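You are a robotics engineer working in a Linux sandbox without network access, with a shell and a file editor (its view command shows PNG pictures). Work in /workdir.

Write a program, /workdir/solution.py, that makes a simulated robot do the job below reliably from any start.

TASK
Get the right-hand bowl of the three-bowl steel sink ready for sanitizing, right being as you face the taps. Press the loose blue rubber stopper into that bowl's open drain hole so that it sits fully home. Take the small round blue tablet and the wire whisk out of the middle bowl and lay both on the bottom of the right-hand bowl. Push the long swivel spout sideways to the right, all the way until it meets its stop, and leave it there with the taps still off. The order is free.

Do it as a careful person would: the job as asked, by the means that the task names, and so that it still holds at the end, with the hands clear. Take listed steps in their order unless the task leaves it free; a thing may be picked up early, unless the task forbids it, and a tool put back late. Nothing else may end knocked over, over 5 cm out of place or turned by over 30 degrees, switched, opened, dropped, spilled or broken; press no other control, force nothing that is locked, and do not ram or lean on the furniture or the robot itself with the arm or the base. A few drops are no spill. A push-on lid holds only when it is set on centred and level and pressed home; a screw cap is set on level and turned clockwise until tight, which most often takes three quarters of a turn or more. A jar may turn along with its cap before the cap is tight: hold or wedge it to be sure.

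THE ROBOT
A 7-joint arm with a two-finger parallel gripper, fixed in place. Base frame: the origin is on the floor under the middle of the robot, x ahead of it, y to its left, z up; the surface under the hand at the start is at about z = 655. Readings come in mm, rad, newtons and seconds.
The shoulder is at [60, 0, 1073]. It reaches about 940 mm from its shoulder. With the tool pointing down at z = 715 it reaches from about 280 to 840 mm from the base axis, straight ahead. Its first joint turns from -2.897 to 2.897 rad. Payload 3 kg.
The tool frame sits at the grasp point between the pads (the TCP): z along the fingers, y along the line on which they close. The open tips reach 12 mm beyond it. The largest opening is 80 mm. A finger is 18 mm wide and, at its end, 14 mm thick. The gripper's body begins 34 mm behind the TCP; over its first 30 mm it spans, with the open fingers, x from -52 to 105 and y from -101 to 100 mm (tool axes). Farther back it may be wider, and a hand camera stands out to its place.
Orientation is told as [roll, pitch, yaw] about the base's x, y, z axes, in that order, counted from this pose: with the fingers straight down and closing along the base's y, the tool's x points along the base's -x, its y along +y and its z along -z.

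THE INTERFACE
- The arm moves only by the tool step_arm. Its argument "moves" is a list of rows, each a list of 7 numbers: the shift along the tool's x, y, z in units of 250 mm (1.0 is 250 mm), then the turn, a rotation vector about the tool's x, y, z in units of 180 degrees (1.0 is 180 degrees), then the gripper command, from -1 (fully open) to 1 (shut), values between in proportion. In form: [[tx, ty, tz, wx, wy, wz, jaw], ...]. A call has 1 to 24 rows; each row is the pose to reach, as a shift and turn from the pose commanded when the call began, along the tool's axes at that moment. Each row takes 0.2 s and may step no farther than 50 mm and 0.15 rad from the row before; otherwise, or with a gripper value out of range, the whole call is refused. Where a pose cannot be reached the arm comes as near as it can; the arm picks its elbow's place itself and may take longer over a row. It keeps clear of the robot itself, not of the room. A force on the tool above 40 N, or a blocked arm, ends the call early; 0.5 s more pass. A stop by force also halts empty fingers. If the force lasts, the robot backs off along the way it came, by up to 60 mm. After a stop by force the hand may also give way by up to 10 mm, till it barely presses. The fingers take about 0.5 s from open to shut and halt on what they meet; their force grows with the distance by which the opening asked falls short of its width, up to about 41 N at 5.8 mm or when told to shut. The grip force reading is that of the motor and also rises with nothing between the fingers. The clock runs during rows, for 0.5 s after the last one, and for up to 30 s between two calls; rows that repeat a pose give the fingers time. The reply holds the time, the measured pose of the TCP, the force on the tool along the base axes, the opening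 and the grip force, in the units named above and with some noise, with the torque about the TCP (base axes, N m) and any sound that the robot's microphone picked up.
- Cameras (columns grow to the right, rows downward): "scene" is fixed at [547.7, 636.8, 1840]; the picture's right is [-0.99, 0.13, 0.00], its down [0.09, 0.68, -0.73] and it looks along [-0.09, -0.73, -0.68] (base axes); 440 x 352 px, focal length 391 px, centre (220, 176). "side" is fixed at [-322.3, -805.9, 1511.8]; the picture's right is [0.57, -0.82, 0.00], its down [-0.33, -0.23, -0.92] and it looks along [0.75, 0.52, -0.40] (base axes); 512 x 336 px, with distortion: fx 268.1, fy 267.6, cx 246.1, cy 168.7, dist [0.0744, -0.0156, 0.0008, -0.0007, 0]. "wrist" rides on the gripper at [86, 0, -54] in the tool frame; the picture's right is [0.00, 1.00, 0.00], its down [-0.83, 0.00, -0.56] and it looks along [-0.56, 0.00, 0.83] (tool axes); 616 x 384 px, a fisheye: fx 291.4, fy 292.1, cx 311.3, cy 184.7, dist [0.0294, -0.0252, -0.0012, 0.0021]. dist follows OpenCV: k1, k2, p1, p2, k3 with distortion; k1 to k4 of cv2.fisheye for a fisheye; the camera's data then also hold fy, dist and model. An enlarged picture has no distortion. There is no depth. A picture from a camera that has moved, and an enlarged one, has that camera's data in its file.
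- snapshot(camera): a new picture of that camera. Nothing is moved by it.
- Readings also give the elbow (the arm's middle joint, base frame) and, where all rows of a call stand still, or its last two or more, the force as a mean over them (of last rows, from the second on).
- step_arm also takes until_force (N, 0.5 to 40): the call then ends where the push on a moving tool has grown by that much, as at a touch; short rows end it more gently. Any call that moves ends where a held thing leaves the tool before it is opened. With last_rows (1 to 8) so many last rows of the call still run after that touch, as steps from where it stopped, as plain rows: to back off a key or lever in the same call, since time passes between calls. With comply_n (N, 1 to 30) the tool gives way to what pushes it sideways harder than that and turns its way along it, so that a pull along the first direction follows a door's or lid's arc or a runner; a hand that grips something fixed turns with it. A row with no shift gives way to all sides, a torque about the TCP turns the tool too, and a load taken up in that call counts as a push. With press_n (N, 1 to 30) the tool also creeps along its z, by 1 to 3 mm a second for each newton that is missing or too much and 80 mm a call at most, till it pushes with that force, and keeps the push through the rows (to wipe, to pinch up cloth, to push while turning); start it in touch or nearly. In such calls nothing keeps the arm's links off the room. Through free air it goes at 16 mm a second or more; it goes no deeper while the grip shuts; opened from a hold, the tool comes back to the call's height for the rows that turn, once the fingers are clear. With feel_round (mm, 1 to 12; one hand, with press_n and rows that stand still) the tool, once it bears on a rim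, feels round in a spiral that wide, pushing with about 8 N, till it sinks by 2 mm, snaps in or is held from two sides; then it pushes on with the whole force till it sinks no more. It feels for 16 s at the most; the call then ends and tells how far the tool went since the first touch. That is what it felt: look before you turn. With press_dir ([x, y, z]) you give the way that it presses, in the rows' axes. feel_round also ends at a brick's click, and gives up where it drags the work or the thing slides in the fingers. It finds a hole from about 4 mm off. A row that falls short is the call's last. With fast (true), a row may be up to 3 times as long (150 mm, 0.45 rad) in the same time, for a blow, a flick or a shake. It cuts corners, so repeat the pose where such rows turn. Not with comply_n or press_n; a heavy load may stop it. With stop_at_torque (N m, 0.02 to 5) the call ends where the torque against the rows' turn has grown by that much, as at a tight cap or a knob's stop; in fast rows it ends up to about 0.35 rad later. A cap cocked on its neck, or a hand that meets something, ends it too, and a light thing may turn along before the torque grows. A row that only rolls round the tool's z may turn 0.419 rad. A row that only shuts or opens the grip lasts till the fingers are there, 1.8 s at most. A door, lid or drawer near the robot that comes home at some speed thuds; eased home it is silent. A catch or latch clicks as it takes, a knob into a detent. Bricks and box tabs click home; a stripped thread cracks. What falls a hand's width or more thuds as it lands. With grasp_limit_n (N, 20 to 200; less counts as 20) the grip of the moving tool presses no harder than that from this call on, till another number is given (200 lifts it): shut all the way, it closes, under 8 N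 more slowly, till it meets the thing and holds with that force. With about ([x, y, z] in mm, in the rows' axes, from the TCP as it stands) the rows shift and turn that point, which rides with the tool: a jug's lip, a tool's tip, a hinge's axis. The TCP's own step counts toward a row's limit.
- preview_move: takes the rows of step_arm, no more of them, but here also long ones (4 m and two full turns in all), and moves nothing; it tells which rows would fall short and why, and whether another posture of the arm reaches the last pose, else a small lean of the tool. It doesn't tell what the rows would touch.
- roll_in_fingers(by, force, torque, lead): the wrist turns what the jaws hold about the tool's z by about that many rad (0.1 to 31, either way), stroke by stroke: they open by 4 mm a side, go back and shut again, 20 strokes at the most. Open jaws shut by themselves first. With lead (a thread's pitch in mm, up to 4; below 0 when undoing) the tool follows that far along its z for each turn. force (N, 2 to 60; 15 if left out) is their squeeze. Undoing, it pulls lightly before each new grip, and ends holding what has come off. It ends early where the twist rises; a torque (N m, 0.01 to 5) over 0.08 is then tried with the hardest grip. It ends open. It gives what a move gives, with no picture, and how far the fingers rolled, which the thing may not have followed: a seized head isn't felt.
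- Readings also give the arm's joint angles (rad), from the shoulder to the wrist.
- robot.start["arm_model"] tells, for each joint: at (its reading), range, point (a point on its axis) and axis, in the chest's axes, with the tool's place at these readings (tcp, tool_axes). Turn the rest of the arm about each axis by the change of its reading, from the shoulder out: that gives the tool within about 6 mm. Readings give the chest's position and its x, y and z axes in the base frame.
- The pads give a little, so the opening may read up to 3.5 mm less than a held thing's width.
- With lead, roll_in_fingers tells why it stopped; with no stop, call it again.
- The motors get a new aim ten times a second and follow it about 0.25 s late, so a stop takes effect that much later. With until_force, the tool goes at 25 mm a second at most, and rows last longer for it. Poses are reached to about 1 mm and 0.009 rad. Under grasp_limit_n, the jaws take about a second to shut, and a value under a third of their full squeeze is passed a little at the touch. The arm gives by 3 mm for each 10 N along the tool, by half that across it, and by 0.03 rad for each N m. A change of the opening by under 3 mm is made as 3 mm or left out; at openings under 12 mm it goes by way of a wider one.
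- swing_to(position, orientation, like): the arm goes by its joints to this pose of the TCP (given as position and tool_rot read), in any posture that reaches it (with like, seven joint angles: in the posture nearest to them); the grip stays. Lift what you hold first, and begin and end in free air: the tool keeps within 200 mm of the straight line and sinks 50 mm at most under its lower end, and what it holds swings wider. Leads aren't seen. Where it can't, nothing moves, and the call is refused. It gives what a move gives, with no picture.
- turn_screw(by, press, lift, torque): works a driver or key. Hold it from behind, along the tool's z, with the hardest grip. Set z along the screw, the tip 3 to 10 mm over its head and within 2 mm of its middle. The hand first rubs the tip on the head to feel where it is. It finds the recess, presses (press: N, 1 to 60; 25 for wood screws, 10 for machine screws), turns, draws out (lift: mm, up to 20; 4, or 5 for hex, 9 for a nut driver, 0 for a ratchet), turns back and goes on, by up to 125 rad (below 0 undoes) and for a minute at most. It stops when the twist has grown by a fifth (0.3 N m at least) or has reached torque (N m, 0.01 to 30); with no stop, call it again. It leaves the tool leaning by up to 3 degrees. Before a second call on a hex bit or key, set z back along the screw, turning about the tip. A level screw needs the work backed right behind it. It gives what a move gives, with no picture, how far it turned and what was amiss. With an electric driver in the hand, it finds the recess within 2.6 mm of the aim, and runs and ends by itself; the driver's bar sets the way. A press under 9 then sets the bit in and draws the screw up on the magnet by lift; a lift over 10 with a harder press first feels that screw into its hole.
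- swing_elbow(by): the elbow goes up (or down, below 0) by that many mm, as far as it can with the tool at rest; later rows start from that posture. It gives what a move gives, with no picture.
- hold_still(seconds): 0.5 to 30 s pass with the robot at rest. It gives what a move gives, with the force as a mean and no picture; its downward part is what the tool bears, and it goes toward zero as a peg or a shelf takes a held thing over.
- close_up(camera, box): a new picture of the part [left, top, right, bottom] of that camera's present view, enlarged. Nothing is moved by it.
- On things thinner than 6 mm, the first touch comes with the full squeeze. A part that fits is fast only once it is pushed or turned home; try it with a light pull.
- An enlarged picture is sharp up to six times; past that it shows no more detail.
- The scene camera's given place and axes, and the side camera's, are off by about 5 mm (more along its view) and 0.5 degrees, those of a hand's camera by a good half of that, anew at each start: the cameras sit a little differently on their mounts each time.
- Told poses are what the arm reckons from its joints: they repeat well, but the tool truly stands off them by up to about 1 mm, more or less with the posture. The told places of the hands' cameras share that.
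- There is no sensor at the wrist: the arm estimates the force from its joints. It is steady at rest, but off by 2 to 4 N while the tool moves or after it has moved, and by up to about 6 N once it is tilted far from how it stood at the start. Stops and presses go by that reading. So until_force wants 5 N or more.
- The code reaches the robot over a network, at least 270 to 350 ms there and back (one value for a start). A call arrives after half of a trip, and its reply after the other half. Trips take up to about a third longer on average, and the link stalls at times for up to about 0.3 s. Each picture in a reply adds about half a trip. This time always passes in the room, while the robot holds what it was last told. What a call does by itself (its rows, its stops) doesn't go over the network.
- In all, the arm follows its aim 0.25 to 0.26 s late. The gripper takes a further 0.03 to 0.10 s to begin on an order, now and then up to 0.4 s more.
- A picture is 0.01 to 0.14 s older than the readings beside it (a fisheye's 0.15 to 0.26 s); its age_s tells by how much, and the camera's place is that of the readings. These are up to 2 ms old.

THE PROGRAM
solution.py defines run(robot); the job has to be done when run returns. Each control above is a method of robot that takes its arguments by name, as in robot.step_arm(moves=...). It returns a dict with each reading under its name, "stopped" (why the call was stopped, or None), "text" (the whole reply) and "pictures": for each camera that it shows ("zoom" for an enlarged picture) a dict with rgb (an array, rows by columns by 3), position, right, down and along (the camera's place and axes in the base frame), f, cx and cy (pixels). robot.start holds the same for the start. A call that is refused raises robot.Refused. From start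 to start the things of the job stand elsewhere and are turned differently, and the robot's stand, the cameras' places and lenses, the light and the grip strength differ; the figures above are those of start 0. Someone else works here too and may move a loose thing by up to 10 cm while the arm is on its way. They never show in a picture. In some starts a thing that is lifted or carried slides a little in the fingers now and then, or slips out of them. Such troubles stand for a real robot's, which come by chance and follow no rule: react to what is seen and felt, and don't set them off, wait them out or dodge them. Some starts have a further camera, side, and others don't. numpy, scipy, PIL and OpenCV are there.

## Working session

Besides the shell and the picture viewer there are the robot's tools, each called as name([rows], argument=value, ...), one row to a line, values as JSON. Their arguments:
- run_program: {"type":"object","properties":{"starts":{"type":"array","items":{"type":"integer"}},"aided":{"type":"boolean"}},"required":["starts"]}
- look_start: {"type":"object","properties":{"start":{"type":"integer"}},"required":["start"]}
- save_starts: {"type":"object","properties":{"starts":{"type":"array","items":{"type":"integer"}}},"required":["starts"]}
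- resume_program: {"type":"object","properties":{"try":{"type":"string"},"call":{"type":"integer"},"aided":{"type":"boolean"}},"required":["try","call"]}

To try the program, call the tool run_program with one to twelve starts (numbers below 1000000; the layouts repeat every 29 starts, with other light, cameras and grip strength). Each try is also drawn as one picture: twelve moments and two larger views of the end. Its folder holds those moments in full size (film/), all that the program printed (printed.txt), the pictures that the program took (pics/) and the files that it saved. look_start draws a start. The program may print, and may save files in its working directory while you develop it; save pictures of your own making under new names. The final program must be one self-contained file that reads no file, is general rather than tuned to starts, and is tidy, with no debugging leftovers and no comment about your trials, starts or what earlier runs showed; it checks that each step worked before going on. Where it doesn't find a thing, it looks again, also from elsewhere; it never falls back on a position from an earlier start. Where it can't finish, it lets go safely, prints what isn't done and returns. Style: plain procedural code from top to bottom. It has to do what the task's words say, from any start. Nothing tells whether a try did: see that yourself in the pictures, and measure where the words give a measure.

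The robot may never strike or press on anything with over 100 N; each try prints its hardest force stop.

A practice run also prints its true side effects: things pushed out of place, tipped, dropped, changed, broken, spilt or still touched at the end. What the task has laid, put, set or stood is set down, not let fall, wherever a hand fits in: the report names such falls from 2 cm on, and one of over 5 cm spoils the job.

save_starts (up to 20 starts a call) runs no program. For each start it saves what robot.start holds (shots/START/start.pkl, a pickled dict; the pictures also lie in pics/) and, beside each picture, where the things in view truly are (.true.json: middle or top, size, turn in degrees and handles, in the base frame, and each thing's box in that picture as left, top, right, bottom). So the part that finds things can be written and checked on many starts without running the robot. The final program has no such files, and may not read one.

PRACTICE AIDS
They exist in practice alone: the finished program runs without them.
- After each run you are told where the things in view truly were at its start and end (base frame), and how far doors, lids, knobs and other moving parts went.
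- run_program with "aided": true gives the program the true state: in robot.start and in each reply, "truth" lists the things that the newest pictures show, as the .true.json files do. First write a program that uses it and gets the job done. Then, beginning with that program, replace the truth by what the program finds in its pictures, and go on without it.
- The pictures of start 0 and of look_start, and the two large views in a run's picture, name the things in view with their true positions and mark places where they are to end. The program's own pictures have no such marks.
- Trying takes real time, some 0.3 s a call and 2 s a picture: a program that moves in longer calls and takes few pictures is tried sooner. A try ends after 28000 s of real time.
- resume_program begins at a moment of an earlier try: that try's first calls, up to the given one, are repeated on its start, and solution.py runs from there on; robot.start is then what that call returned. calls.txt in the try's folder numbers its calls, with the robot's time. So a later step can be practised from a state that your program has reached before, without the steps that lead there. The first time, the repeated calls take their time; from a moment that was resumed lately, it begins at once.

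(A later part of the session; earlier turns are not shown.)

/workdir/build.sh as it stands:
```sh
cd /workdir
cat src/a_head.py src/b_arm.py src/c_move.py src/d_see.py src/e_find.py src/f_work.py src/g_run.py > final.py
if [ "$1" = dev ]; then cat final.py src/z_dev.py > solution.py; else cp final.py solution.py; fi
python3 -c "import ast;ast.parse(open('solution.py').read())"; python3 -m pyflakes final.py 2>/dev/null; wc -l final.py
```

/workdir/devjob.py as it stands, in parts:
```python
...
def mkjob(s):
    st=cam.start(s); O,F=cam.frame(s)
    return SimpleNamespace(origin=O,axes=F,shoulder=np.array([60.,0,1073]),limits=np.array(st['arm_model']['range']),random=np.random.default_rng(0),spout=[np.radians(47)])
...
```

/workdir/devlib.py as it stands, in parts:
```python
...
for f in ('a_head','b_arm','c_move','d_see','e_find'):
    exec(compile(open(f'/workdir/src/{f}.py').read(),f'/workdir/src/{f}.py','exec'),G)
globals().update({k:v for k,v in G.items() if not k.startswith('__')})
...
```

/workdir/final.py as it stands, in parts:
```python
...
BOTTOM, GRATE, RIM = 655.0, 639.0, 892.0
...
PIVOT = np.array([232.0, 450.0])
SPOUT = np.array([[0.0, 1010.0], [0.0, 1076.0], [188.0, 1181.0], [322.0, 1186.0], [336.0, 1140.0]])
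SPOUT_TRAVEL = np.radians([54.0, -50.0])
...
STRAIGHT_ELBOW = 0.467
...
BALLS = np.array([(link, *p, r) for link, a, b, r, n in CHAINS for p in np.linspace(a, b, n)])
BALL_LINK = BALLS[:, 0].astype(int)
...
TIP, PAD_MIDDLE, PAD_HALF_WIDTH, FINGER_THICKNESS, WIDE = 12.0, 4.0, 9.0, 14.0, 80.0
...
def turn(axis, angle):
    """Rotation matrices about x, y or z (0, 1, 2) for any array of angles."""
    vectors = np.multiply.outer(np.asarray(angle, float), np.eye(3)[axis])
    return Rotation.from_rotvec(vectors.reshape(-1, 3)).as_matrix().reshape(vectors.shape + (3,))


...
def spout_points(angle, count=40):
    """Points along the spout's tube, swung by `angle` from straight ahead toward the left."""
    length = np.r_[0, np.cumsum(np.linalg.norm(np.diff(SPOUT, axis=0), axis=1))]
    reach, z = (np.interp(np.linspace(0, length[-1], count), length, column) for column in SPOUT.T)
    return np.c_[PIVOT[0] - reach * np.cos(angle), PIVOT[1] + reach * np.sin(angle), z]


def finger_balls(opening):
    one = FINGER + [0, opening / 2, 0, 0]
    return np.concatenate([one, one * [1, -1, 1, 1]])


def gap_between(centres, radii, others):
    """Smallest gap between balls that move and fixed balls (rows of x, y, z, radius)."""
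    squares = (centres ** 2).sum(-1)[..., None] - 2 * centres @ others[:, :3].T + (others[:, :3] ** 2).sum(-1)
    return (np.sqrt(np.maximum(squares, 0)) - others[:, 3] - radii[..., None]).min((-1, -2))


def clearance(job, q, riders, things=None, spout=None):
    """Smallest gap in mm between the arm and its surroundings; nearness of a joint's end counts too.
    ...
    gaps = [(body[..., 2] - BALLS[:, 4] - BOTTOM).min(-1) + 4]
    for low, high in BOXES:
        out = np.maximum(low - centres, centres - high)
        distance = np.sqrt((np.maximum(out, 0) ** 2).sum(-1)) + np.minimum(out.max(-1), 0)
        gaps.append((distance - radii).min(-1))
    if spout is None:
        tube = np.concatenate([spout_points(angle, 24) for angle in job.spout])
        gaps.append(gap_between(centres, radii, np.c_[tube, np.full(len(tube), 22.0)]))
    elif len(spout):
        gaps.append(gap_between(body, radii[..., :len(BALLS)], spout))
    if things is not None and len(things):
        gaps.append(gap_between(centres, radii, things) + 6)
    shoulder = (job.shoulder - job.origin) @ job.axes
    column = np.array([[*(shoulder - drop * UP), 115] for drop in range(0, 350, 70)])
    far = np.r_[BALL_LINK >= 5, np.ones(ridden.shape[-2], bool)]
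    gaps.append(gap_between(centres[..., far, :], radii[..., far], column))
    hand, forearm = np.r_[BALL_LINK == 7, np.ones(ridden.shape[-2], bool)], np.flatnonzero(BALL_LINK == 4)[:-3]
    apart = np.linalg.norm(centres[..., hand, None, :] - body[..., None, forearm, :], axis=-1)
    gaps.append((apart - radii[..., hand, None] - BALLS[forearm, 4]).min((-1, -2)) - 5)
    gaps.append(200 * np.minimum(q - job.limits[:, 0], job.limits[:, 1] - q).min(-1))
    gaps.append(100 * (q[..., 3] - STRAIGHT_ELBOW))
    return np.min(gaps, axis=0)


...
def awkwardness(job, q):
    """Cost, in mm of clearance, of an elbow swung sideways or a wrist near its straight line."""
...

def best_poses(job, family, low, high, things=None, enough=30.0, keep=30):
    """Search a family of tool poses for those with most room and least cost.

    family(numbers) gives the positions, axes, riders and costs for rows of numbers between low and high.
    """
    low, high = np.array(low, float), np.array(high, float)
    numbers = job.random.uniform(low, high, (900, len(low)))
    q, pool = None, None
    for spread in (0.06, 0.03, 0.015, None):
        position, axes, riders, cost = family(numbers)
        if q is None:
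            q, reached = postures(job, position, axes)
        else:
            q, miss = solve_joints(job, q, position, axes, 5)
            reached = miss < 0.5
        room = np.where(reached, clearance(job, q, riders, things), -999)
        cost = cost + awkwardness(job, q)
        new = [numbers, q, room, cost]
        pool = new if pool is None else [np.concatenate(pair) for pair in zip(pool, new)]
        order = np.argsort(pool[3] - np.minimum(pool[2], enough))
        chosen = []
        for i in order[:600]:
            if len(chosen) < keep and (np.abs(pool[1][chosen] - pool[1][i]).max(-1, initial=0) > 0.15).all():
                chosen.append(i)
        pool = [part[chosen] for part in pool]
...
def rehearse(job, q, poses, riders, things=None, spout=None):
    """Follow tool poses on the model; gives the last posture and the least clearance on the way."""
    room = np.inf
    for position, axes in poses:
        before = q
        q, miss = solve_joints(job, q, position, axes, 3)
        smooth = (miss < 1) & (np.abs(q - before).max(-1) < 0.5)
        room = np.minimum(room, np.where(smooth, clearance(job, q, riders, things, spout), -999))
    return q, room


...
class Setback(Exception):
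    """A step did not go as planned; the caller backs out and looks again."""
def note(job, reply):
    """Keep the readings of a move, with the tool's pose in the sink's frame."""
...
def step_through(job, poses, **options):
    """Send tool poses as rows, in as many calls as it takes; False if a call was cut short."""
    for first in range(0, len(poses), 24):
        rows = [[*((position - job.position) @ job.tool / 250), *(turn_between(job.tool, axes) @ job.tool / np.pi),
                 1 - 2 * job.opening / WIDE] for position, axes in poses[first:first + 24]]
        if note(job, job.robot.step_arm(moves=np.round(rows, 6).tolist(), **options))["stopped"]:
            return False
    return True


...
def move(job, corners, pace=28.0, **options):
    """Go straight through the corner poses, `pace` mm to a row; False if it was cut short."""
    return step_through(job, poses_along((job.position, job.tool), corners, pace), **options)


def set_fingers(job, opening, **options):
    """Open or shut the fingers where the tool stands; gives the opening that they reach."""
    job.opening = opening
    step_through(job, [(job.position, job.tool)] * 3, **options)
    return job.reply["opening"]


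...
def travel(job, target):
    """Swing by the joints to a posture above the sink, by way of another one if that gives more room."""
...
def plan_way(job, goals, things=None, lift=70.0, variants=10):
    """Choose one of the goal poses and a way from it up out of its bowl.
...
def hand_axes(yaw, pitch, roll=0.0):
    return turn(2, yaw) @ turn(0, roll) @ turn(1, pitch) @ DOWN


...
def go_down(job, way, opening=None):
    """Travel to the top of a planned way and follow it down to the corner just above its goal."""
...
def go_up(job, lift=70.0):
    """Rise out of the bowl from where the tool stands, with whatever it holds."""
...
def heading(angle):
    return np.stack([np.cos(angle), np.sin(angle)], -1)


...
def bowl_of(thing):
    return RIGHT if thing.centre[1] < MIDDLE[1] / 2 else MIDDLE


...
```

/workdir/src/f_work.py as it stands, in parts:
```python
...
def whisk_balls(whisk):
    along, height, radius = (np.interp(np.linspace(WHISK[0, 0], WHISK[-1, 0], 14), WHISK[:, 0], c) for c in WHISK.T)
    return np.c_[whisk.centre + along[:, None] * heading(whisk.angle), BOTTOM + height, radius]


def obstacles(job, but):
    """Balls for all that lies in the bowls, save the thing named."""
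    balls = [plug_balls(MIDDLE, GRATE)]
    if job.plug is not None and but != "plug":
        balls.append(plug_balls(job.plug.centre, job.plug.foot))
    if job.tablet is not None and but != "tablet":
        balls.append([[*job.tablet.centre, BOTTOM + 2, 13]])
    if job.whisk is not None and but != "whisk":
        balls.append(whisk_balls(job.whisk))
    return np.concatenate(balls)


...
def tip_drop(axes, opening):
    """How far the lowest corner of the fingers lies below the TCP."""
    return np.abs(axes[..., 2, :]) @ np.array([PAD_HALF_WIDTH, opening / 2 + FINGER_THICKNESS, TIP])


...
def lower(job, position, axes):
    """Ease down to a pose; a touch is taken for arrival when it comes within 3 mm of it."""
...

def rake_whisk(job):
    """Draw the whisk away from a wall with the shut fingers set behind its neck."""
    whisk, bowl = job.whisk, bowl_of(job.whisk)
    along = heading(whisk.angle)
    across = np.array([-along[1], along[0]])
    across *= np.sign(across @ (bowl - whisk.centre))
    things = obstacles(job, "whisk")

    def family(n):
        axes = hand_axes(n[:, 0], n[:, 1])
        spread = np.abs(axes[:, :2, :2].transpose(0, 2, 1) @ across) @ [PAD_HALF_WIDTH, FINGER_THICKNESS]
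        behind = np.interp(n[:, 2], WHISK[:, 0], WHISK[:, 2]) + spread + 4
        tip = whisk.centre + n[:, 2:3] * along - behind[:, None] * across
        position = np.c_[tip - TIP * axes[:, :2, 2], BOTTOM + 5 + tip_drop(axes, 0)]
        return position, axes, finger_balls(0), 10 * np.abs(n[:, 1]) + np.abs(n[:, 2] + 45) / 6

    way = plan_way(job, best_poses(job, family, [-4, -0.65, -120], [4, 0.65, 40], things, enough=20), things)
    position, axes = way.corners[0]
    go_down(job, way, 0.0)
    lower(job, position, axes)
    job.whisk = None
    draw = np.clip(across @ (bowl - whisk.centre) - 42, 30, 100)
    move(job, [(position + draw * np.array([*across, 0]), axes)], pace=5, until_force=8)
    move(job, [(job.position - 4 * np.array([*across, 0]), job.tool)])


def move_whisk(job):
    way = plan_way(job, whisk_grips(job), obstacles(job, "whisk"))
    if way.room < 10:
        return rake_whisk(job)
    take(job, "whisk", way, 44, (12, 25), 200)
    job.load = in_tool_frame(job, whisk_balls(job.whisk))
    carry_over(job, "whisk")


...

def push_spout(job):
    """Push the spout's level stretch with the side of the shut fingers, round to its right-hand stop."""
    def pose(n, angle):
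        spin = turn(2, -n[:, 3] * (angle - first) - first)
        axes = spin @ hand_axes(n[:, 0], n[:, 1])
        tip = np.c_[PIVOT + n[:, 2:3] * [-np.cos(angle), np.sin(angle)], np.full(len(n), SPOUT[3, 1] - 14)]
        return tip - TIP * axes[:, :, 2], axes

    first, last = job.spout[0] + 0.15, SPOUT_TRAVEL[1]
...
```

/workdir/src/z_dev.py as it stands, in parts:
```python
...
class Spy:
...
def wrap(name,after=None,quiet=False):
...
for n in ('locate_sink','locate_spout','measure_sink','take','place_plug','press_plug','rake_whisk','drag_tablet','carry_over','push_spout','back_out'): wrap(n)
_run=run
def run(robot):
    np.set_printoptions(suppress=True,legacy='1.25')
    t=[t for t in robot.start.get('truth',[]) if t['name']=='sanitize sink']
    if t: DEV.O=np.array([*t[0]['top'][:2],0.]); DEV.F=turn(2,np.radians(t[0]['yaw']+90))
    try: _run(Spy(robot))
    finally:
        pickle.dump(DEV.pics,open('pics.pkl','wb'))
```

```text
    way [ -0.82  -0.     0.06 -55.11] room 26.4 39.3
    find whisk [0.32 1.   0.56] seen (array([126., 486.]), 274) true (array([126., 487.]), 682, 0) ('err', array([-0.3, -0.8]), 1.5)
  take ['whisk'] ->  t 182.4 [122.3 541.5 674.1] 19.8
    way [117.32 -11.01  -0.78] room 32.2 45.5
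  carry_over ['whisk'] ->  t 206.3 [117.3 -11.5 674. ] 43.6
    find plug 0.88 seen (array([1., 1.]), 0) true (array([-0., -0.]), 665, 0) ('err', array([0.9, 1.8]), 0.0)
    find whisk [0.28 1.   0.61] seen (array([ 82., -52.]), 229) true (array([ 83., -55.]), 682, 0) ('err', array([-0.3,  2.7]), 0.8)
    find tablet 0.99 seen (array([-99., -39.]), 0) true (array([-101.,  -42.]), 660, 0) ('err', array([1.9, 2.6]), 0.0)
      swing [-1.59 -0.03  0.14  1.72  0.23  0.99  0.91] [-1.4, -0.028, -0.04, 1.719, 0.223, 0.986, 0.916]
      ! step_arm 260.1 stopped in row 9: the force on the tool changed by as much as was asked; the commanded pos [250.1, -531.1, 1183.9] [0.3, 6.8, 1.1] 0.0 []
      ! step_arm 262.6 stopped in row 8: the force on the tool changed by as much as was asked; the commanded pos [249.8, -531.9, 1184.1] [-5.1, 11.6, 3.0] 0.0 []
  push_spout [] ->  t 265.0 [  37.   271.5 1243.5] 0.0
    spout -49.2 [0.69 0.3 ] [-50.1]
  locate_spout [] -> True t 272.5 [ -29.1  443.3 1407.4] 79.9
    find plug 0.89 seen (array([1., 1.]), 0) true (array([-0., -0.]), 665, 0) ('err', array([1. , 1.9]), 0.0)
    find whisk [0.28 1.   0.62] seen (array([ 82., -52.]), 229) true (array([ 83., -55.]), 682, 0) ('err', array([-0.6,  2.3]), 0.7)
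    find tablet 0.99 seen (array([-99., -39.]), 0) true (array([-101.,  -42.]), 660, 0) ('err', array([2. , 2.5]), 0.0)
All done.

start 39: the program ran to its end; ended at 460 s after 194 calls; force stops 0; side effects: none; picture: runs/013_start39/film.png
truly, at the start (base frame, mm): sink stopper middle [743.0, 75.0, 681.0], turned 30.0 degrees; sanitize sink drain top [790.0, 137.0, 639.0], turned -45.0 degrees; sanitizer tablet middle [632.0, 379.0, 660.0], turned 20.0 degrees; sanitize sink top [790.0, 137.0, 655.0], turned -45.0 degrees; whisk middle [446.0, 620.0, 682.0], turned -137.0 degrees; sink spout middle [467.0, 625.0, 1142.0], turned to -45.0 degrees (shut -52.0, open 52.0)
truly, at the end (base frame, mm): sink stopper middle [790.0, 137.0, 665.0], turned 30.0 degrees; sanitize sink drain top [790.0, 137.0, 639.0], turned -45.0 degrees; sanitizer tablet middle [721.0, 47.0, 660.0], turned -123.0 degrees; sanitize sink top [790.0, 137.0, 655.0], turned -45.0 degrees; whisk middle [829.0, 49.0, 681.0], turned 39.0 degrees; sink spout middle [652.0, 450.0, 1142.0], turned to 52.0 degrees (shut -52.0, open 52.0)
truly, parts that move: sink spout turns from -52 (shut) to 52 (open) degrees: -45 at the start, -45 to 52 on the way, 52 at the end; cold tap turns from 0 (shut) to 90 (open) degrees: 0 at the start, 0 to 0 on the way, 0 at the end; hot tap turns from 0 (shut) to 90 (open) degrees: 0 at the start, 0 to 0 on the way, 0 at the end; presoak button slides from 0 (shut) to 4 (open) mm: -0 at the start, -0 to -0 on the way, -0 at the end; pot soap knob turns from 0 (shut) to 90 (open) degrees: 0 at the start, 0 to 0 on the way, 0 at the end
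mm and 0.0 rad)']
  push_spout FAILED Refused('row 1 steps farther than a row can; nothing moved') [  55.8  656.  1232.9] t 376.1
Setback: row 1 steps farther than a row can; nothing moved
  back_out [] ->  t 376.1 [  55.8  656.  1232.9] 0.0
    spout 44.8 [0.66 0.25] [46.9]
  locate_spout [] -> True t 381.1 [ -45.4  446.4 1378.3] 80.0
      ! step_arm 387.4  [365.4, 639.4, 1232.8] [-0.4, -0.9, -0.8] 0.0 ['out of reach, approached as far as the arm can: row 1 (row 1: the arm is stretched; short by 4.0 mm and 0.0 rad)']
  push_spout FAILED Refused('row 1 steps farther than a row can; nothing moved') [  56.5  656.  1232.8] t 387.4
Setback: row 1 steps farther than a row can; nothing moved
  back_out [] ->  t 387.4 [  56.5  656.  1232.8] 0.0
    spout 44.5 [0.63 0.28] [46.9]
  locate_spout [] -> True t 392.8 [ -56.2  446.  1390.7] 80.0
      swing [ 1.1   0.79  0.07  0.46 -0.04  1.88 -0.62] [1.15, 0.784, -0.093, 0.464, 0.08, 1.881, -0.646]
      ! step_arm 398.5  [367.3, 640.0, 1233.5] [0.8, -2.0, -0.3] 0.0 ['out of reach, approached as far as the arm can: row 1 (row 1: the arm is stretched; short by 5.0 mm and 0.0 rad)']
  push_spout FAILED Refused('row 1 steps farther than a row can; nothing moved') [  58.3  655.1 1233.5] t 398.5
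Setback: row 1 steps farther than a row can; nothing moved
  back_out [] ->  t 398.5 [  58.3  655.1 1233.5] 0.0
    spout 46.5 [0.62 0.26] [46.9]
  locate_spout [] -> True t 403.6 [ -51.3  445.8 1383.9] 80.0
      ! step_arm 409.6  [367.3, 647.8, 1232.3] [-1.4, -0.8, -0.3] 0.0 ['out of reach, approached as far as the arm can: row 1 (row 1: the arm is stretched; short by 4.0 mm and 0.0 rad)']
      ! step_arm 437.7 stopped in row 11: the force on the tool changed by as much as was asked; the commanded po [638.1, 351.7, 1184.1] [-3.3, 0.0, 0.1] 0.0 []
      ! step_arm 440.0 stopped in row 7: the force on the tool changed by as much as was asked; the commanded pos [639.6, 351.6, 1184.1] [-8.8, -4.6, 1.9] 0.0 []
  push_spout [] ->  t 442.4 [  37.4  269.1 1243.2] 0.0
    spout -49.8 [0.68 0.3 ] [-50.1]
  locate_spout [] -> True t 450.2 [ -61.5  432.3 1395.1] 80.0
    find plug 0.9 seen (array([-0., -0.]), 0) true (array([1., 1.]), 665, 0) ('err', array([-1.2, -0.8]), 0.0)
    find whisk [0.28 1.   0.59] seen (array([-34., -86.]), 352) true (array([-34., -89.]), 681, 36) ('err', array([-0. ,  2.9]), -2.3)
    find tablet 0.99 seen (array([-113.,  -15.]), 0) true (array([-111.,  -14.]), 660, 0) ('err', array([-1.6, -0.4]), 0.0)
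All done.

start 41: the program ran to its end; ended at 322 s after 128 calls; force stops 0; side effects: none; picture: runs/013_start41/film.png
truly, at the start (base frame, mm): sink stopper middle [610.0, -380.0, 681.0], turned 92.0 degrees; sanitize sink drain top [456.0, -462.0, 639.0], turned -90.0 degrees; sanitizer tablet middle [287.0, -81.0, 660.0], turned 37.0 degrees; sanitize sink top [456.0, -462.0, 655.0], turned -90.0 degrees; whisk middle [579.0, 55.0, 682.0], turned 83.0 degrees; sink spout middle [572.0, 111.0, 1142.0], turned to -45.0 degrees (shut -52.0, open 52.0)
truly, at the end (base frame, mm): sink stopper middle [456.0, -463.0, 665.0], turned 92.0 degrees; sanitize sink drain top [456.0, -462.0, 639.0], turned -90.0 degrees; sanitizer tablet middle [568.0, -485.0, 660.0], turned -102.0 degrees; sanitize sink top [456.0, -462.0, 655.0], turned -90.0 degrees; whisk middle [368.0, -449.0, 673.0], turned 107.0 degrees; sink spout middle [579.0, -143.0, 1142.0], turned to 52.0 degrees (shut -52.0, open 52.0); presoak button middle [591.0, -738.0, 1218.0], slid to -0.0 (shut 0.0, open 4.0); cold tap middle [688.0, -133.0, 1057.0], turned to 0.0 degrees (shut 0.0, open 90.0)
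truly, parts that move: sink spout turns from -52 (shut) to 52 (open) degrees: -45 at the start, -45 to 52 on the way, 52 at the end; cold tap turns from 0 (shut) to 90 (open) degrees: 0 at the start, 0 to 0 on the way, 0 at the end; hot tap turns from 0 (shut) to 90 (open) degrees: 0 at the start, 0 to 0 on the way, 0 at the end; presoak button slides from 0 (shut) to 4 (open) mm: -0 at the start, -0 to -0 on the way, -0 at the end
 (array([121., 520.]), 682, 0) ('err', array([ 1.1, -2. ]), 0.5)
  take ['whisk'] ->  t 193.1 [115.8 463.7 674.7] 19.5
    way [-67.79 -86.93   0.45] room 32.6 47.2
      ! step_arm 198.8 stopped in row 9: the held thing left the tool; the commanded pose is now the measured one [458.9, -26.4, 863.1] [0.0, 0.9, -0.4] 0.0 ['heard: thud']
  carry_over FAILED Setback('stopped on the way up (stopped in row 9: the held thing left the tool; the commanded pose is now the measured one)') [  1.2 437.7 863.1] t 198.8
Setback: stopped on the way up (stopped in row 9: the held thing left the tool; the commanded pose is now the measured one)
  back_out [] ->  t 204.5 [  1.4 438.1 999.8] 44.2
    find whisk [0.31 0.91 0.6 ] seen (array([ 47., 483.]), 84) true (array([ 53., 485.]), 673, 125) ('err', array([-6.4, -2.7]), -4.8)
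    way [  0.88  -0.01   0.   -93.26] room 29.8 67.8
    find whisk [0.37 0.4  0.63] seen (array([ 47., 478.]), 85) true (array([ 53., 485.]), 673, 125) ('err', array([-5.8, -7.7]), -4.5)
  take ['whisk'] ->  t 224.1 [ 39.  384.6 671.9] 19.5
    way [-69.38 -84.9    0.32] room 33.0 72.2
      swing [-0.75  0.06  0.15  2.16  0.03  0.92  0.87] [-0.602, 0.054, -0.003, 2.161, 0.04, 0.916, 0.866]
  carry_over ['whisk'] ->  t 246.4 [-68.8 -85.1 672. ] 44.5
    find plug 0.88 seen (array([ 1., -2.]), 0) true (array([0., 1.]), 665, 0) ('err', array([ 0.4, -3.2]), 0.0)
    find whisk [0.28 1.   0.67] seen (array([-92.,   8.]), 104) true (array([-88.,  15.]), 673, 125) ('err', array([-4.3, -7. ]), -3.4)
    find tablet 0.99 seen (array([111., -22.]), 0) true (array([112., -20.]), 660, 0) ('err', array([-1.6, -1.7]), 0.0)
      ! step_arm 301.1 stopped in row 10: the force on the tool changed by as much as was asked; the commanded po [501.1, -201.6, 1183.9] [-6.4, 6.3, -0.8] 0.0 []
      ! step_arm 303.6 stopped in row 8: the force on the tool changed by as much as was asked; the commanded pos [501.1, -201.7, 1183.9] [-6.3, 6.3, -0.9] 0.0 []
  push_spout [] ->  t 306.1 [  35.5  273.3 1243.3] 0.0
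    spout -49.2 [0.72 0.26] [-50.1]
  locate_spout [] -> True t 311.3 [ -34.2  448.  1405.2] 80.0
    find plug 0.87 seen (array([ 1., -2.]), 0) true (array([0., 1.]), 665, 0) ('err', array([ 0.2, -3.4]), 0.0)
    find whisk [0.26 1.   0.66] seen (array([-93.,   9.]), 104) true (array([-88.,  15.]), 673, 125) ('err', array([-5., -6.]), -3.4)
    find tablet 0.98 seen (array([111., -22.]), 0) true (array([112., -20.]), 660, 0) ('err', array([-1.7, -2.1]), 0.0)
All done.

start 42: the program ran to its end; ended at 346 s after 133 calls; force stops 0; side effects: none; picture: runs/013_start42/film.png
truly, at the start (base frame, mm): sink stopper middle [872.0, 101.0, 681.0], turned 39.0 degrees; sanitize sink drain top [791.0, 66.0, 639.0], turned -45.0 degrees; sanitizer tablet middle [528.0, 212.0, 660.0], turned -47.0 degrees; sanitize sink top [791.0, 66.0, 655.0], turned -45.0 degrees; whisk middle [576.0, 418.0, 682.0], turned -47.0 degrees; sink spout middle [467.0, 554.0, 1142.0], turned to -45.0 degrees (shut -52.0, open 52.0)
truly, at the end (base frame, mm): sink stopper middle [791.0, 64.0, 665.0], turned 50.0 degrees; sanitize sink drain top [791.0, 66.0, 639.0], turned -45.0 degrees; sanitizer tablet middle [700.0, 0.0, 660.0], turned 157.0 degrees; sanitize sink top [791.0, 66.0, 655.0], turned -45.0 degrees; whisk middle [810.0, -18.0, 682.0], turned 18.0 degrees; sink spout middle [652.0, 379.0, 1142.0], turned to 52.0 degrees (shut -52.0, open 52.0)
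truly, parts that move: sink spout turns from -52 (shut) to 52 (open) degrees: -45 at the start, -45 to 52 on the way, 52 at the end; cold tap turns from 0 (shut) to 90 (open) degrees: 0 at the start, 0 to 0 on the way, 0 at the end; hot tap turns from 0 (shut) to 90 (open) degrees: 0 at the start, 0 to 0 on the way, 0 at the end; presoak button slides from 0 (shut) to 4 (open) mm: -0 at the start, -0 to -0 on the way, -0 at the end; pot soap knob turns from 0 (shut) to 90 (open) degrees: 0 at the start, 0 to 0 on the way, 0 at the end
  0.58] seen (array([ 95., 400.]), 269) true (array([ 97., 402.]), 682, 0) ('err', array([-2.2, -1.8]), 1.0)
    find tablet 0.98 seen (array([-11., 284.]), 0) true (array([-11., 284.]), 660, 0) ('err', array([-0.7, -0.6]), 0.0)
    way [-1.24 -0.34] room 7.6 21.8
    find tablet 0.9 seen (array([-10., 283.]), 0) true (array([-11., 284.]), 660, 0) ('err', array([ 0.6, -1.5]), 0.0)
  take ['tablet'] ->  t 182.3 [-10.3 284.6 671.4] 21.5
    way [-111.12   18.38    3.47] room 33.7 55.2
  carry_over ['tablet'] ->  t 208.8 [-110.4   18.2  671.4] 44.5
    find plug 0.87 seen (array([-1., -3.]), 0) true (array([-1., -1.]), 665, 0) ('err', array([-0.1, -2.6]), 0.0)
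    find tablet 0.99 seen (array([-111.,   17.]), 0) true (array([-111.,   18.]), 660, 0) ('err', array([-0.5, -1.4]), 0.0)
    find whisk [0.26 1.   0.61] seen (array([ 95., 399.]), 269) true (array([ 97., 402.]), 682, 0) ('err', array([-1.9, -2.8]), 1.3)
    way [  0.1   -0.02   0.11 -55.07] room 30.2 41.4
    find whisk [0.37 0.64 0.59] seen (array([ 95., 401.]), 269) true (array([ 97., 402.]), 682, 0) ('err', array([-1.5, -1.2]), 0.6)
  take ['whisk'] ->  t 242.1 [ 97.  455.6 674.1] 19.4
    way [-94.45 -48.55   1.13] room 28.3 48.6
  carry_over ['whisk'] ->  t 272.3 [-94.3 -48.7 674. ] 44.5
    find plug 0.88 seen (array([-1., -4.]), 0) true (array([-1., -1.]), 665, 0) ('err', array([ 0.2, -3. ]), 0.0)
    find whisk [0.25 1.   0.62] seen (array([-44., -77.]), 334) true (array([-46., -72.]), 682, 0) ('err', array([ 1.4, -5.3]), 0.7)
    find tablet 0.99 seen (array([-111.,   17.]), 0) true (array([-111.,   18.]), 660, 0) ('err', array([-0. , -1.8]), 0.0)
      ! step_arm 324.2 stopped in row 10: the force on the tool changed by as much as was asked; the commanded po [637.3, 281.5, 1184.0] [-7.5, -0.5, -0.2] 0.0 []
      ! step_arm 326.6 stopped in row 8: the force on the tool changed by as much as was asked; the commanded pos [637.6, 281.4, 1183.9] [-9.0, -0.2, -1.6] 0.0 []
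  push_spout [] ->  t 329.0 [  34.2  271.1 1243.2] 0.0
    spout -49.8 [0.74 0.24] [-50.1]
  locate_spout [] -> True t 336.4 [ -43.2  459.4 1407.2] 80.0
    find plug 0.89 seen (array([-1., -3.]), 0) true (array([-1., -1.]), 665, 0) ('err', array([ 0.3, -2.2]), 0.0)
    find whisk [0.27 1.   0.62] seen (array([-44., -76.]), 334) true (array([-46., -72.]), 682, 0) ('err', array([ 1.4, -4.3]), 0.7)
    find tablet 0.99 seen (array([-111.,   17.]), 0) true (array([-111.,   18.]), 660, 0) ('err', array([ 0. , -1.3]), 0.0)
All done.
```

```bash
cd /workdir; grep -h -B3 -A1 "^Setback" runs/013_start{29,30,31,32,33,34,35,37,38,42}/printed.txt | cut -c1-220; echo; grep -v "find\|fit" runs/013_start39/printed.txt | cut -c1-250 | head -42
```

```text
    way [-1.68 -0.45] room 21.4 34.8
    find tablet 0.9 seen (array([-83., 289.]), 0) true (array([-83., 290.]), 660, 0) ('err', array([-0.3, -1.2]), 0.0)
  take FAILED Setback('the fingers missed the tablet (opening 0 mm)') [-82.2 291.5 670.8] t 151.8
Setback: the fingers missed the tablet (opening 0 mm)
  back_out [] ->  t 159.6 [ -70.4  402.6 1043.4] 43.9

  locate_sink [] -> True t 0.0 [-394.7  247.  1482.4] 80.0
    spout 46.2 [0.61 0.3 ] [46.9]
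  locate_spout [] -> True t 10.6 [ -56.4  457.4 1388.6] 80.0
      swing [ 0.63  0.04 -0.05  1.63  0.33  1.31  0.97] [0.796, 0.037, -0.216, 1.625, 0.339, 1.314, 0.963]
    way [-1.08 -0.  ] room 45.7 75.8
    way [2.02 0.  ] room 44.5 76.2
  measure_sink [] -> True t 40.2 [  1.5  -0.8 773.6] 80.0
    way [-2.09 -0.  ] room 43.5 73.9
  take ['plug'] ->  t 68.9 [-76.9 -11.4 704.8] 19.9
      ! step_arm 78.7 stopped in row 15: the force on the tool changed by as much as was asked; the commanded po [790.1, 136.2, 688.9] [0.0, -0.5, 0.8] 19.9 []
  place_plug [] ->  t 80.3 [  0.6  -0.1 688.9] 55.8
    way [0.02 0.  ] room 46.0 76.7
  press_plug [] -> True t 107.5 [  0.1   0.2 699.2] 0.0
    way [-1.44 -0.49] room 18.3 31.2
  take ['tablet'] ->  t 135.8 [ 59.7 285.3 670.8] 21.8
    way [-110.    -15.28   -2.25] room 18.4 49.3
      ! step_arm 161.9 stopped in row 11: the force on the tool changed by as much as was asked; the commanded po [723.2, 47.2, 671.6] [0.2, -1.0, -0.1] 21.4 []
  carry_over ['tablet'] ->  t 163.5 [-109.7  -15.7  671.6] 44.5
      swing [ 0.69  0.02 -0.11  2.15 -0.45  0.6  -2.16] [0.49, 0.019, 0.091, 2.15, -0.45, 0.599, -2.164]
    way [  0.88   0.01   0.17 -55.36] room 6.2 22.3
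    way [ -2.15   0.65 -36.43] room 29.2 38.7
      ! step_arm 202.8 stopped in row 11: the force on the tool changed by as much as was asked; the commanded po [455.4, 657.5, 685.5] [0.1, 1.1, -0.3] 0.0 []
  rake_whisk FAILED Setback('met something on the way down') [132.9 605.1 685.5] t 202.8
Setback: met something on the way down
  back_out [] ->  t 209.1 [   7.   489.9 1037.1] 0.0
    way [  0.03   0.     0.2  -56.81] room 7.0 25.1
    way [ -2.07   0.62 -43.94] room 23.5 35.6
      ! step_arm 227.1 stopped in row 12: the force on the tool changed by as much as was asked; the commanded po [460.5, 662.8, 683.3] [-0.6, 0.3, -1.3] 0.0 []
  rake_whisk FAILED Setback('met something on the way down') [140.3 605.2 683.3] t 227.1
Setback: met something on the way down
  back_out [] ->  t 233.4 [  25.7  505.1 1042.9] 0.0
    way [  0.6   -0.05   0.2  -55.15] room 9.7 27.2
    way [  1.56  -0.21 -12.96] room 30.2 47.5
      ! step_arm 256.2 stopped in row 4: the force on the tool changed by as much as was asked; the commanded pos [449.7, 631.5, 673.8] [-0.5, -0.7, -0.3] 0.0 []
  rake_whisk [] ->  t 257.2 [110.9 594.6 673.4] 0.0
    way [  1.    -0.07   0.18 -55.58] room 21.1 37.5
      swing [ 0.6   0.03  0.15  2.17  0.23  0.91 -0.24] [0.874, 0.024, -0.124, 2.166, 0.234, 0.918, -0.246]
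  take ['whisk'] ->  t 288.2 [155.3 567.2 675.6] 19.1
    way [-85.84 -78.22   2.94] room 29.7 38.7
  carry_over ['whisk'] ->  t 313.1 [-86.  -78.5 675.6] 44.1
      ! step_arm 335.4  [368.1, 649.6, 1233.5] [-0.1, -0.8, -2.1] 0.0 ['out of reach, approached as far as the arm can: row 4 (row 4: the arm is stretched; short by 5.0 mm and 0.0 rad)']
  push_spout FAILED Refused('row 1 steps farther than a row can; nothing moved') [  65.6  661.3 1233.5] t 335.4
```

```bash
cd /workdir && python3 - <<'EOF'
def sub(f,a,b,n=1):
    s=open(f'src/{f}.py').read(); assert s.count(a)>=1,(f,a); open(f'src/{f}.py','w').write(s.replace(a,b) if n==0 else s.replace(a,b,n))
sub('b_arm','    gaps.append(100 * (q[..., 3] - STRAIGHT_ELBOW))','    bend = q[..., 3] - STRAIGHT_ELBOW\n    gaps.append(200 * bend * np.abs(bend))')
sub('b_arm','    elif len(spout):\n','    else:\n')
sub('b_arm','def best_poses(job, family, low, high, things=None, enough=30.0, keep=30):','def best_poses(job, family, low, high, things=None, spout=None, enough=30.0, keep=30):')
sub('b_arm','clearance(job, q, riders, things), -999)\n        cost','clearance(job, q, riders, things, spout), -999)\n        cost')
sub('c_move','''        if note(job, job.robot.step_arm(moves=np.round(rows, 6).tolist(), **options))["stopped"]:
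            return False''','''        reply = note(job, job.robot.step_arm(moves=np.round(rows, 6).tolist(), **options))
        if reply["stopped"] or np.linalg.norm(poses[first:first + 24][-1][0] - job.position) > 15:
            return False''')
sub('f_work','''    """Balls for all that lies in the bowls, save the thing named."""''','''    """Balls for all that lies in the bowls, save the thing named; of a whisk so named, the wires still count."""''')
sub('f_work','''    if job.whisk is not None and but != "whisk":
        balls.append(whisk_balls(job.whisk))''','''    if job.whisk is not None:
        balls.append(whisk_balls(job.whisk)[9 if but == "whisk" else 0:])''')
s=open('src/f_work.py').read()
a=s.index('def rake_whisk'); b=s.index('def move_whisk')
s=s[:a]+'''def rake_whisk(job):
    """Draw the whisk away from a wall with the shut fingers set behind it."""
    whisk, job.whisk = job.whisk, None
    along, bowl, things = heading(whisk.angle), bowl_of(whisk), obstacles(job, "whisk")
    across = np.array([-along[1], along[0]])
    across *= np.sign(across @ (bowl - whisk.centre))
    hand = np.concatenate([finger_balls(0), BALLS[BALL_LINK == 7, 1:]])

    def family(n):
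        axes = hand_axes(n[:, 0], n[:, 1])
        tips = whisk.centre + n[:, 2:3] * along - n[:, 3:4] * across
        position = np.c_[tips - TIP * axes[:, :2, 2], BOTTOM + 5 + tip_drop(axes, 0)]
        gap = gap_between(position[:, None] + hand[:, :3] @ axes.transpose(0, 2, 1), hand[:, 3], whisk_balls(whisk))
        cost = 10 * np.abs(n[:, 1]) + np.abs(n[:, 2] + 45) / 8 + n[:, 3] / 10 + 3 * np.maximum(3 - gap, 0)
        return position, axes, finger_balls(0), cost

    way = plan_way(job, best_poses(job, family, [-4, -0.65, -120, 17], [4, 0.65, 40, 50], things, enough=20), things)
    position, axes = way.corners[0]
    go_down(job, way, 0.0)
    lower(job, position, axes)
    draw = np.clip(across @ (bowl - whisk.centre) + way.numbers[3] - 70, 35, 100)
    move(job, [(position + draw * np.array([*across, 0]), axes)], pace=5, until_force=8)
    move(job, [(job.position - 4 * np.array([*across, 0]), job.tool)])


'''+s[b:]
a=s.index('def push_spout')
s=s[:a]+'''def plan_push(job):
    """A posture above the spout's left side, and the tool's pose beside its level stretch for any angle and lift."""
    first = job.spout[0] + 0.15

    def pose(n, angle, lift=0.0):
        axes = turn(2, (first - angle) * n[..., 3]) @ hand_axes(n[..., 0], n[..., 1])
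        tips = [*PIVOT, SPOUT[3, 1] - 14 + lift] + n[..., 2:3] * [-np.cos(angle), np.sin(angle), 0]
        return tips - TIP * axes[..., 2], axes

    def tube(angle):
        return np.c_[spout_points(min(angle - 0.08, job.spout[0])), np.full(40, 6.0)]

    def family(n):
        return *pose(n, first, 60), finger_balls(0), 25 * np.abs(n[:, 1]) + np.abs(n[:, 2] - 265) / 5

    goals = best_poses(job, family, [-4, -0.9, 230, 0], [4, 0.9, 305, 1], spout=tube(first), enough=20, keep=80)
    q, room = goals.q, goals.room
    for angle, lift in [(first, 30)] + [(angle, 0) for angle in np.linspace(first, SPOUT_TRAVEL[1], 22)]:
        q, gap = rehearse(job, q, [pose(goals.numbers, angle, lift)], finger_balls(0), spout=tube(angle))
        room = np.minimum(room, gap)
    best = np.argmax(np.minimum(room, 20) - goals.cost - awkwardness(job, q))
    if room[best] < 5:
        raise Setback("no room to push the spout")
    job.score = goals.numbers[best].round(2), room[best]
    return goals.q[best], lambda angle, lift=0.0: pose(goals.numbers[best], angle, lift)


def push_spout(job):
    """Push the spout with the side of the shut fingers, round to the right until it goes no farther."""
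    def angle_now():
        tips = job.position + TIP * job.tool[:, 2]
        return np.arctan2(tips[1] - PIVOT[1], PIVOT[0] - tips[0])

    top, pose = plan_push(job)
    first, last = job.spout[0] + 0.15, SPOUT_TRAVEL[1]
    go_up(job)
    set_fingers(job, 0.0)
    travel(job, top)
    if not move(job, [pose(first, 60), pose(first)], pace=5, until_force=8):
        raise Setback("met something beside the spout")
    job.spout = list(np.linspace(last, job.spout[0], 12))
    if step_through(job, [pose(angle) for angle in np.arange(first, last + 0.22, -0.02)[1:]]):
        drag, extra = np.hypot(*job.reply["ft_force"][:2]), 0.0
        for _ in range(4):
            before = angle_now()
            poses = [pose(angle) for angle in np.arange(before, last - 0.02, -0.005)[1:]]
            if step_through(job, poses, until_force=min(10 + extra, 36)) or before - angle_now() < 0.006:
                break
            extra = drag
    back = angle_now() + 0.06
    move(job, [pose(back), pose(back, 60)], pace=10)
'''
open('src/f_work.py','w').write(s)
s=open('src/z_dev.py').read()
s=s.replace("_run=run\n","wrap('plan_push',lambda job,out:print('    push',job.score),True)\n_run=run\nimport io,contextlib\n")
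s=s.replace('''    try: _run(Spy(robot))
    finally:
''','''    buf=io.StringIO()
    try:
        with contextlib.redirect_stdout(buf): _run(Spy(robot))
    finally:
        open('log.txt','w').write(buf.getvalue())
        print('\\n'.join(l[:110] for l in buf.getvalue().split('\\n') if l[:1] not in (' ','')))
''')
open('src/z_dev.py','w').write(s)
EOF
sh build.sh dev; cat > t_plan.py <<'EOF'
import numpy as np,time,sys
exec(open('final.py').read())
from devjob import mkjob,things
np.set_printoptions(suppress=True,legacy='1.25')
for s in range(29):
    job=mkjob(s); t0=time.time()
    try: plan_push(job); print(s,job.score,round(time.time()-t0,1))
    except Setback as e: print(s,e)
EOF
python3 t_plan.py
```

```text
1212 final.py
0 (array([ -0.57,   0.  , 265.06,   0.61]), 29.677257497725115) 1.0
1 (array([  1.03,   0.  , 265.23,   0.1 ]), 29.001499587571196) 1.0
2 (array([ -0.53,   0.  , 264.75,   0.51]), 29.68544543355901) 1.0
3 (array([ -0.37,  -0.  , 264.77,   0.28]), 28.493751823254556) 0.9
4 (array([ -0.57,   0.  , 265.06,   0.61]), 29.677257497725115) 0.9
5 (array([  0.16,  -0.  , 265.14,   0.31]), 30.423962585238428) 0.9
6 (array([  0.15,  -0.09, 264.66,   0.55]), 20.915415161674947) 0.9
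7 (array([ -0.99,  -0.  , 265.28,   0.05]), 27.88280801421908) 0.9
8 (array([ -0.97,  -0.  , 264.84,   1.  ]), 29.214597923494743) 0.9
9 (array([ -0.97,  -0.  , 264.84,   1.  ]), 29.214597923494743) 1.0
10 (array([  0.05,  -0.19, 265.73,   0.11]), 21.72381211988254) 1.0
11 (array([ -0.53,   0.  , 264.75,   0.51]), 29.68544543355901) 1.4
12 (array([ -1.25,   0.  , 265.12,   0.14]), 27.888960577765516) 1.0
13 (array([  0.16,   0.  , 264.94,   0.87]), 30.442108336164353) 1.0
14 (array([  1.03,   0.  , 265.23,   0.1 ]), 29.001499587571196) 1.2
15 (array([  1.03,   0.  , 265.23,   0.1 ]), 29.001499587571196) 1.0
16 (array([  0.58,  -0.  , 264.72,   0.28]), 30.465515001613255) 1.0
17 (array([ -1.18,   0.  , 265.06,   0.02]), 27.909135795755503) 1.0
18 (array([  1.03,   0.  , 265.23,   0.1 ]), 29.001499587571196) 1.1
19 (array([  1.03,   0.  , 265.23,   0.1 ]), 29.001499587571196) 0.9
20 (array([  0.15,  -0.09, 264.66,   0.55]), 20.915415161674947) 1.0
21 (array([  0.16,   0.  , 264.94,   0.87]), 30.442108336164353) 0.9
22 (array([ -0.57,   0.  , 265.06,   0.61]), 29.677257497725115) 1.0
23 (array([ -0.57,   0.  , 265.06,   0.61]), 29.677257497725115) 1.2
24 (array([  1.44,  -0.  , 265.18,   0.08]), 27.898721650884703) 1.0
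25 (array([  1.03,   0.  , 265.23,   0.1 ]), 29.001499587571196) 1.0
26 (array([  0.49,  -0.43, 264.9 ,   0.  ]), 20.683694468756908) 1.0
27 no room to push the spout
28 (array([ -3.98,  -0.  , 264.8 ,   0.34]), 27.896359130264017) 1.0
```

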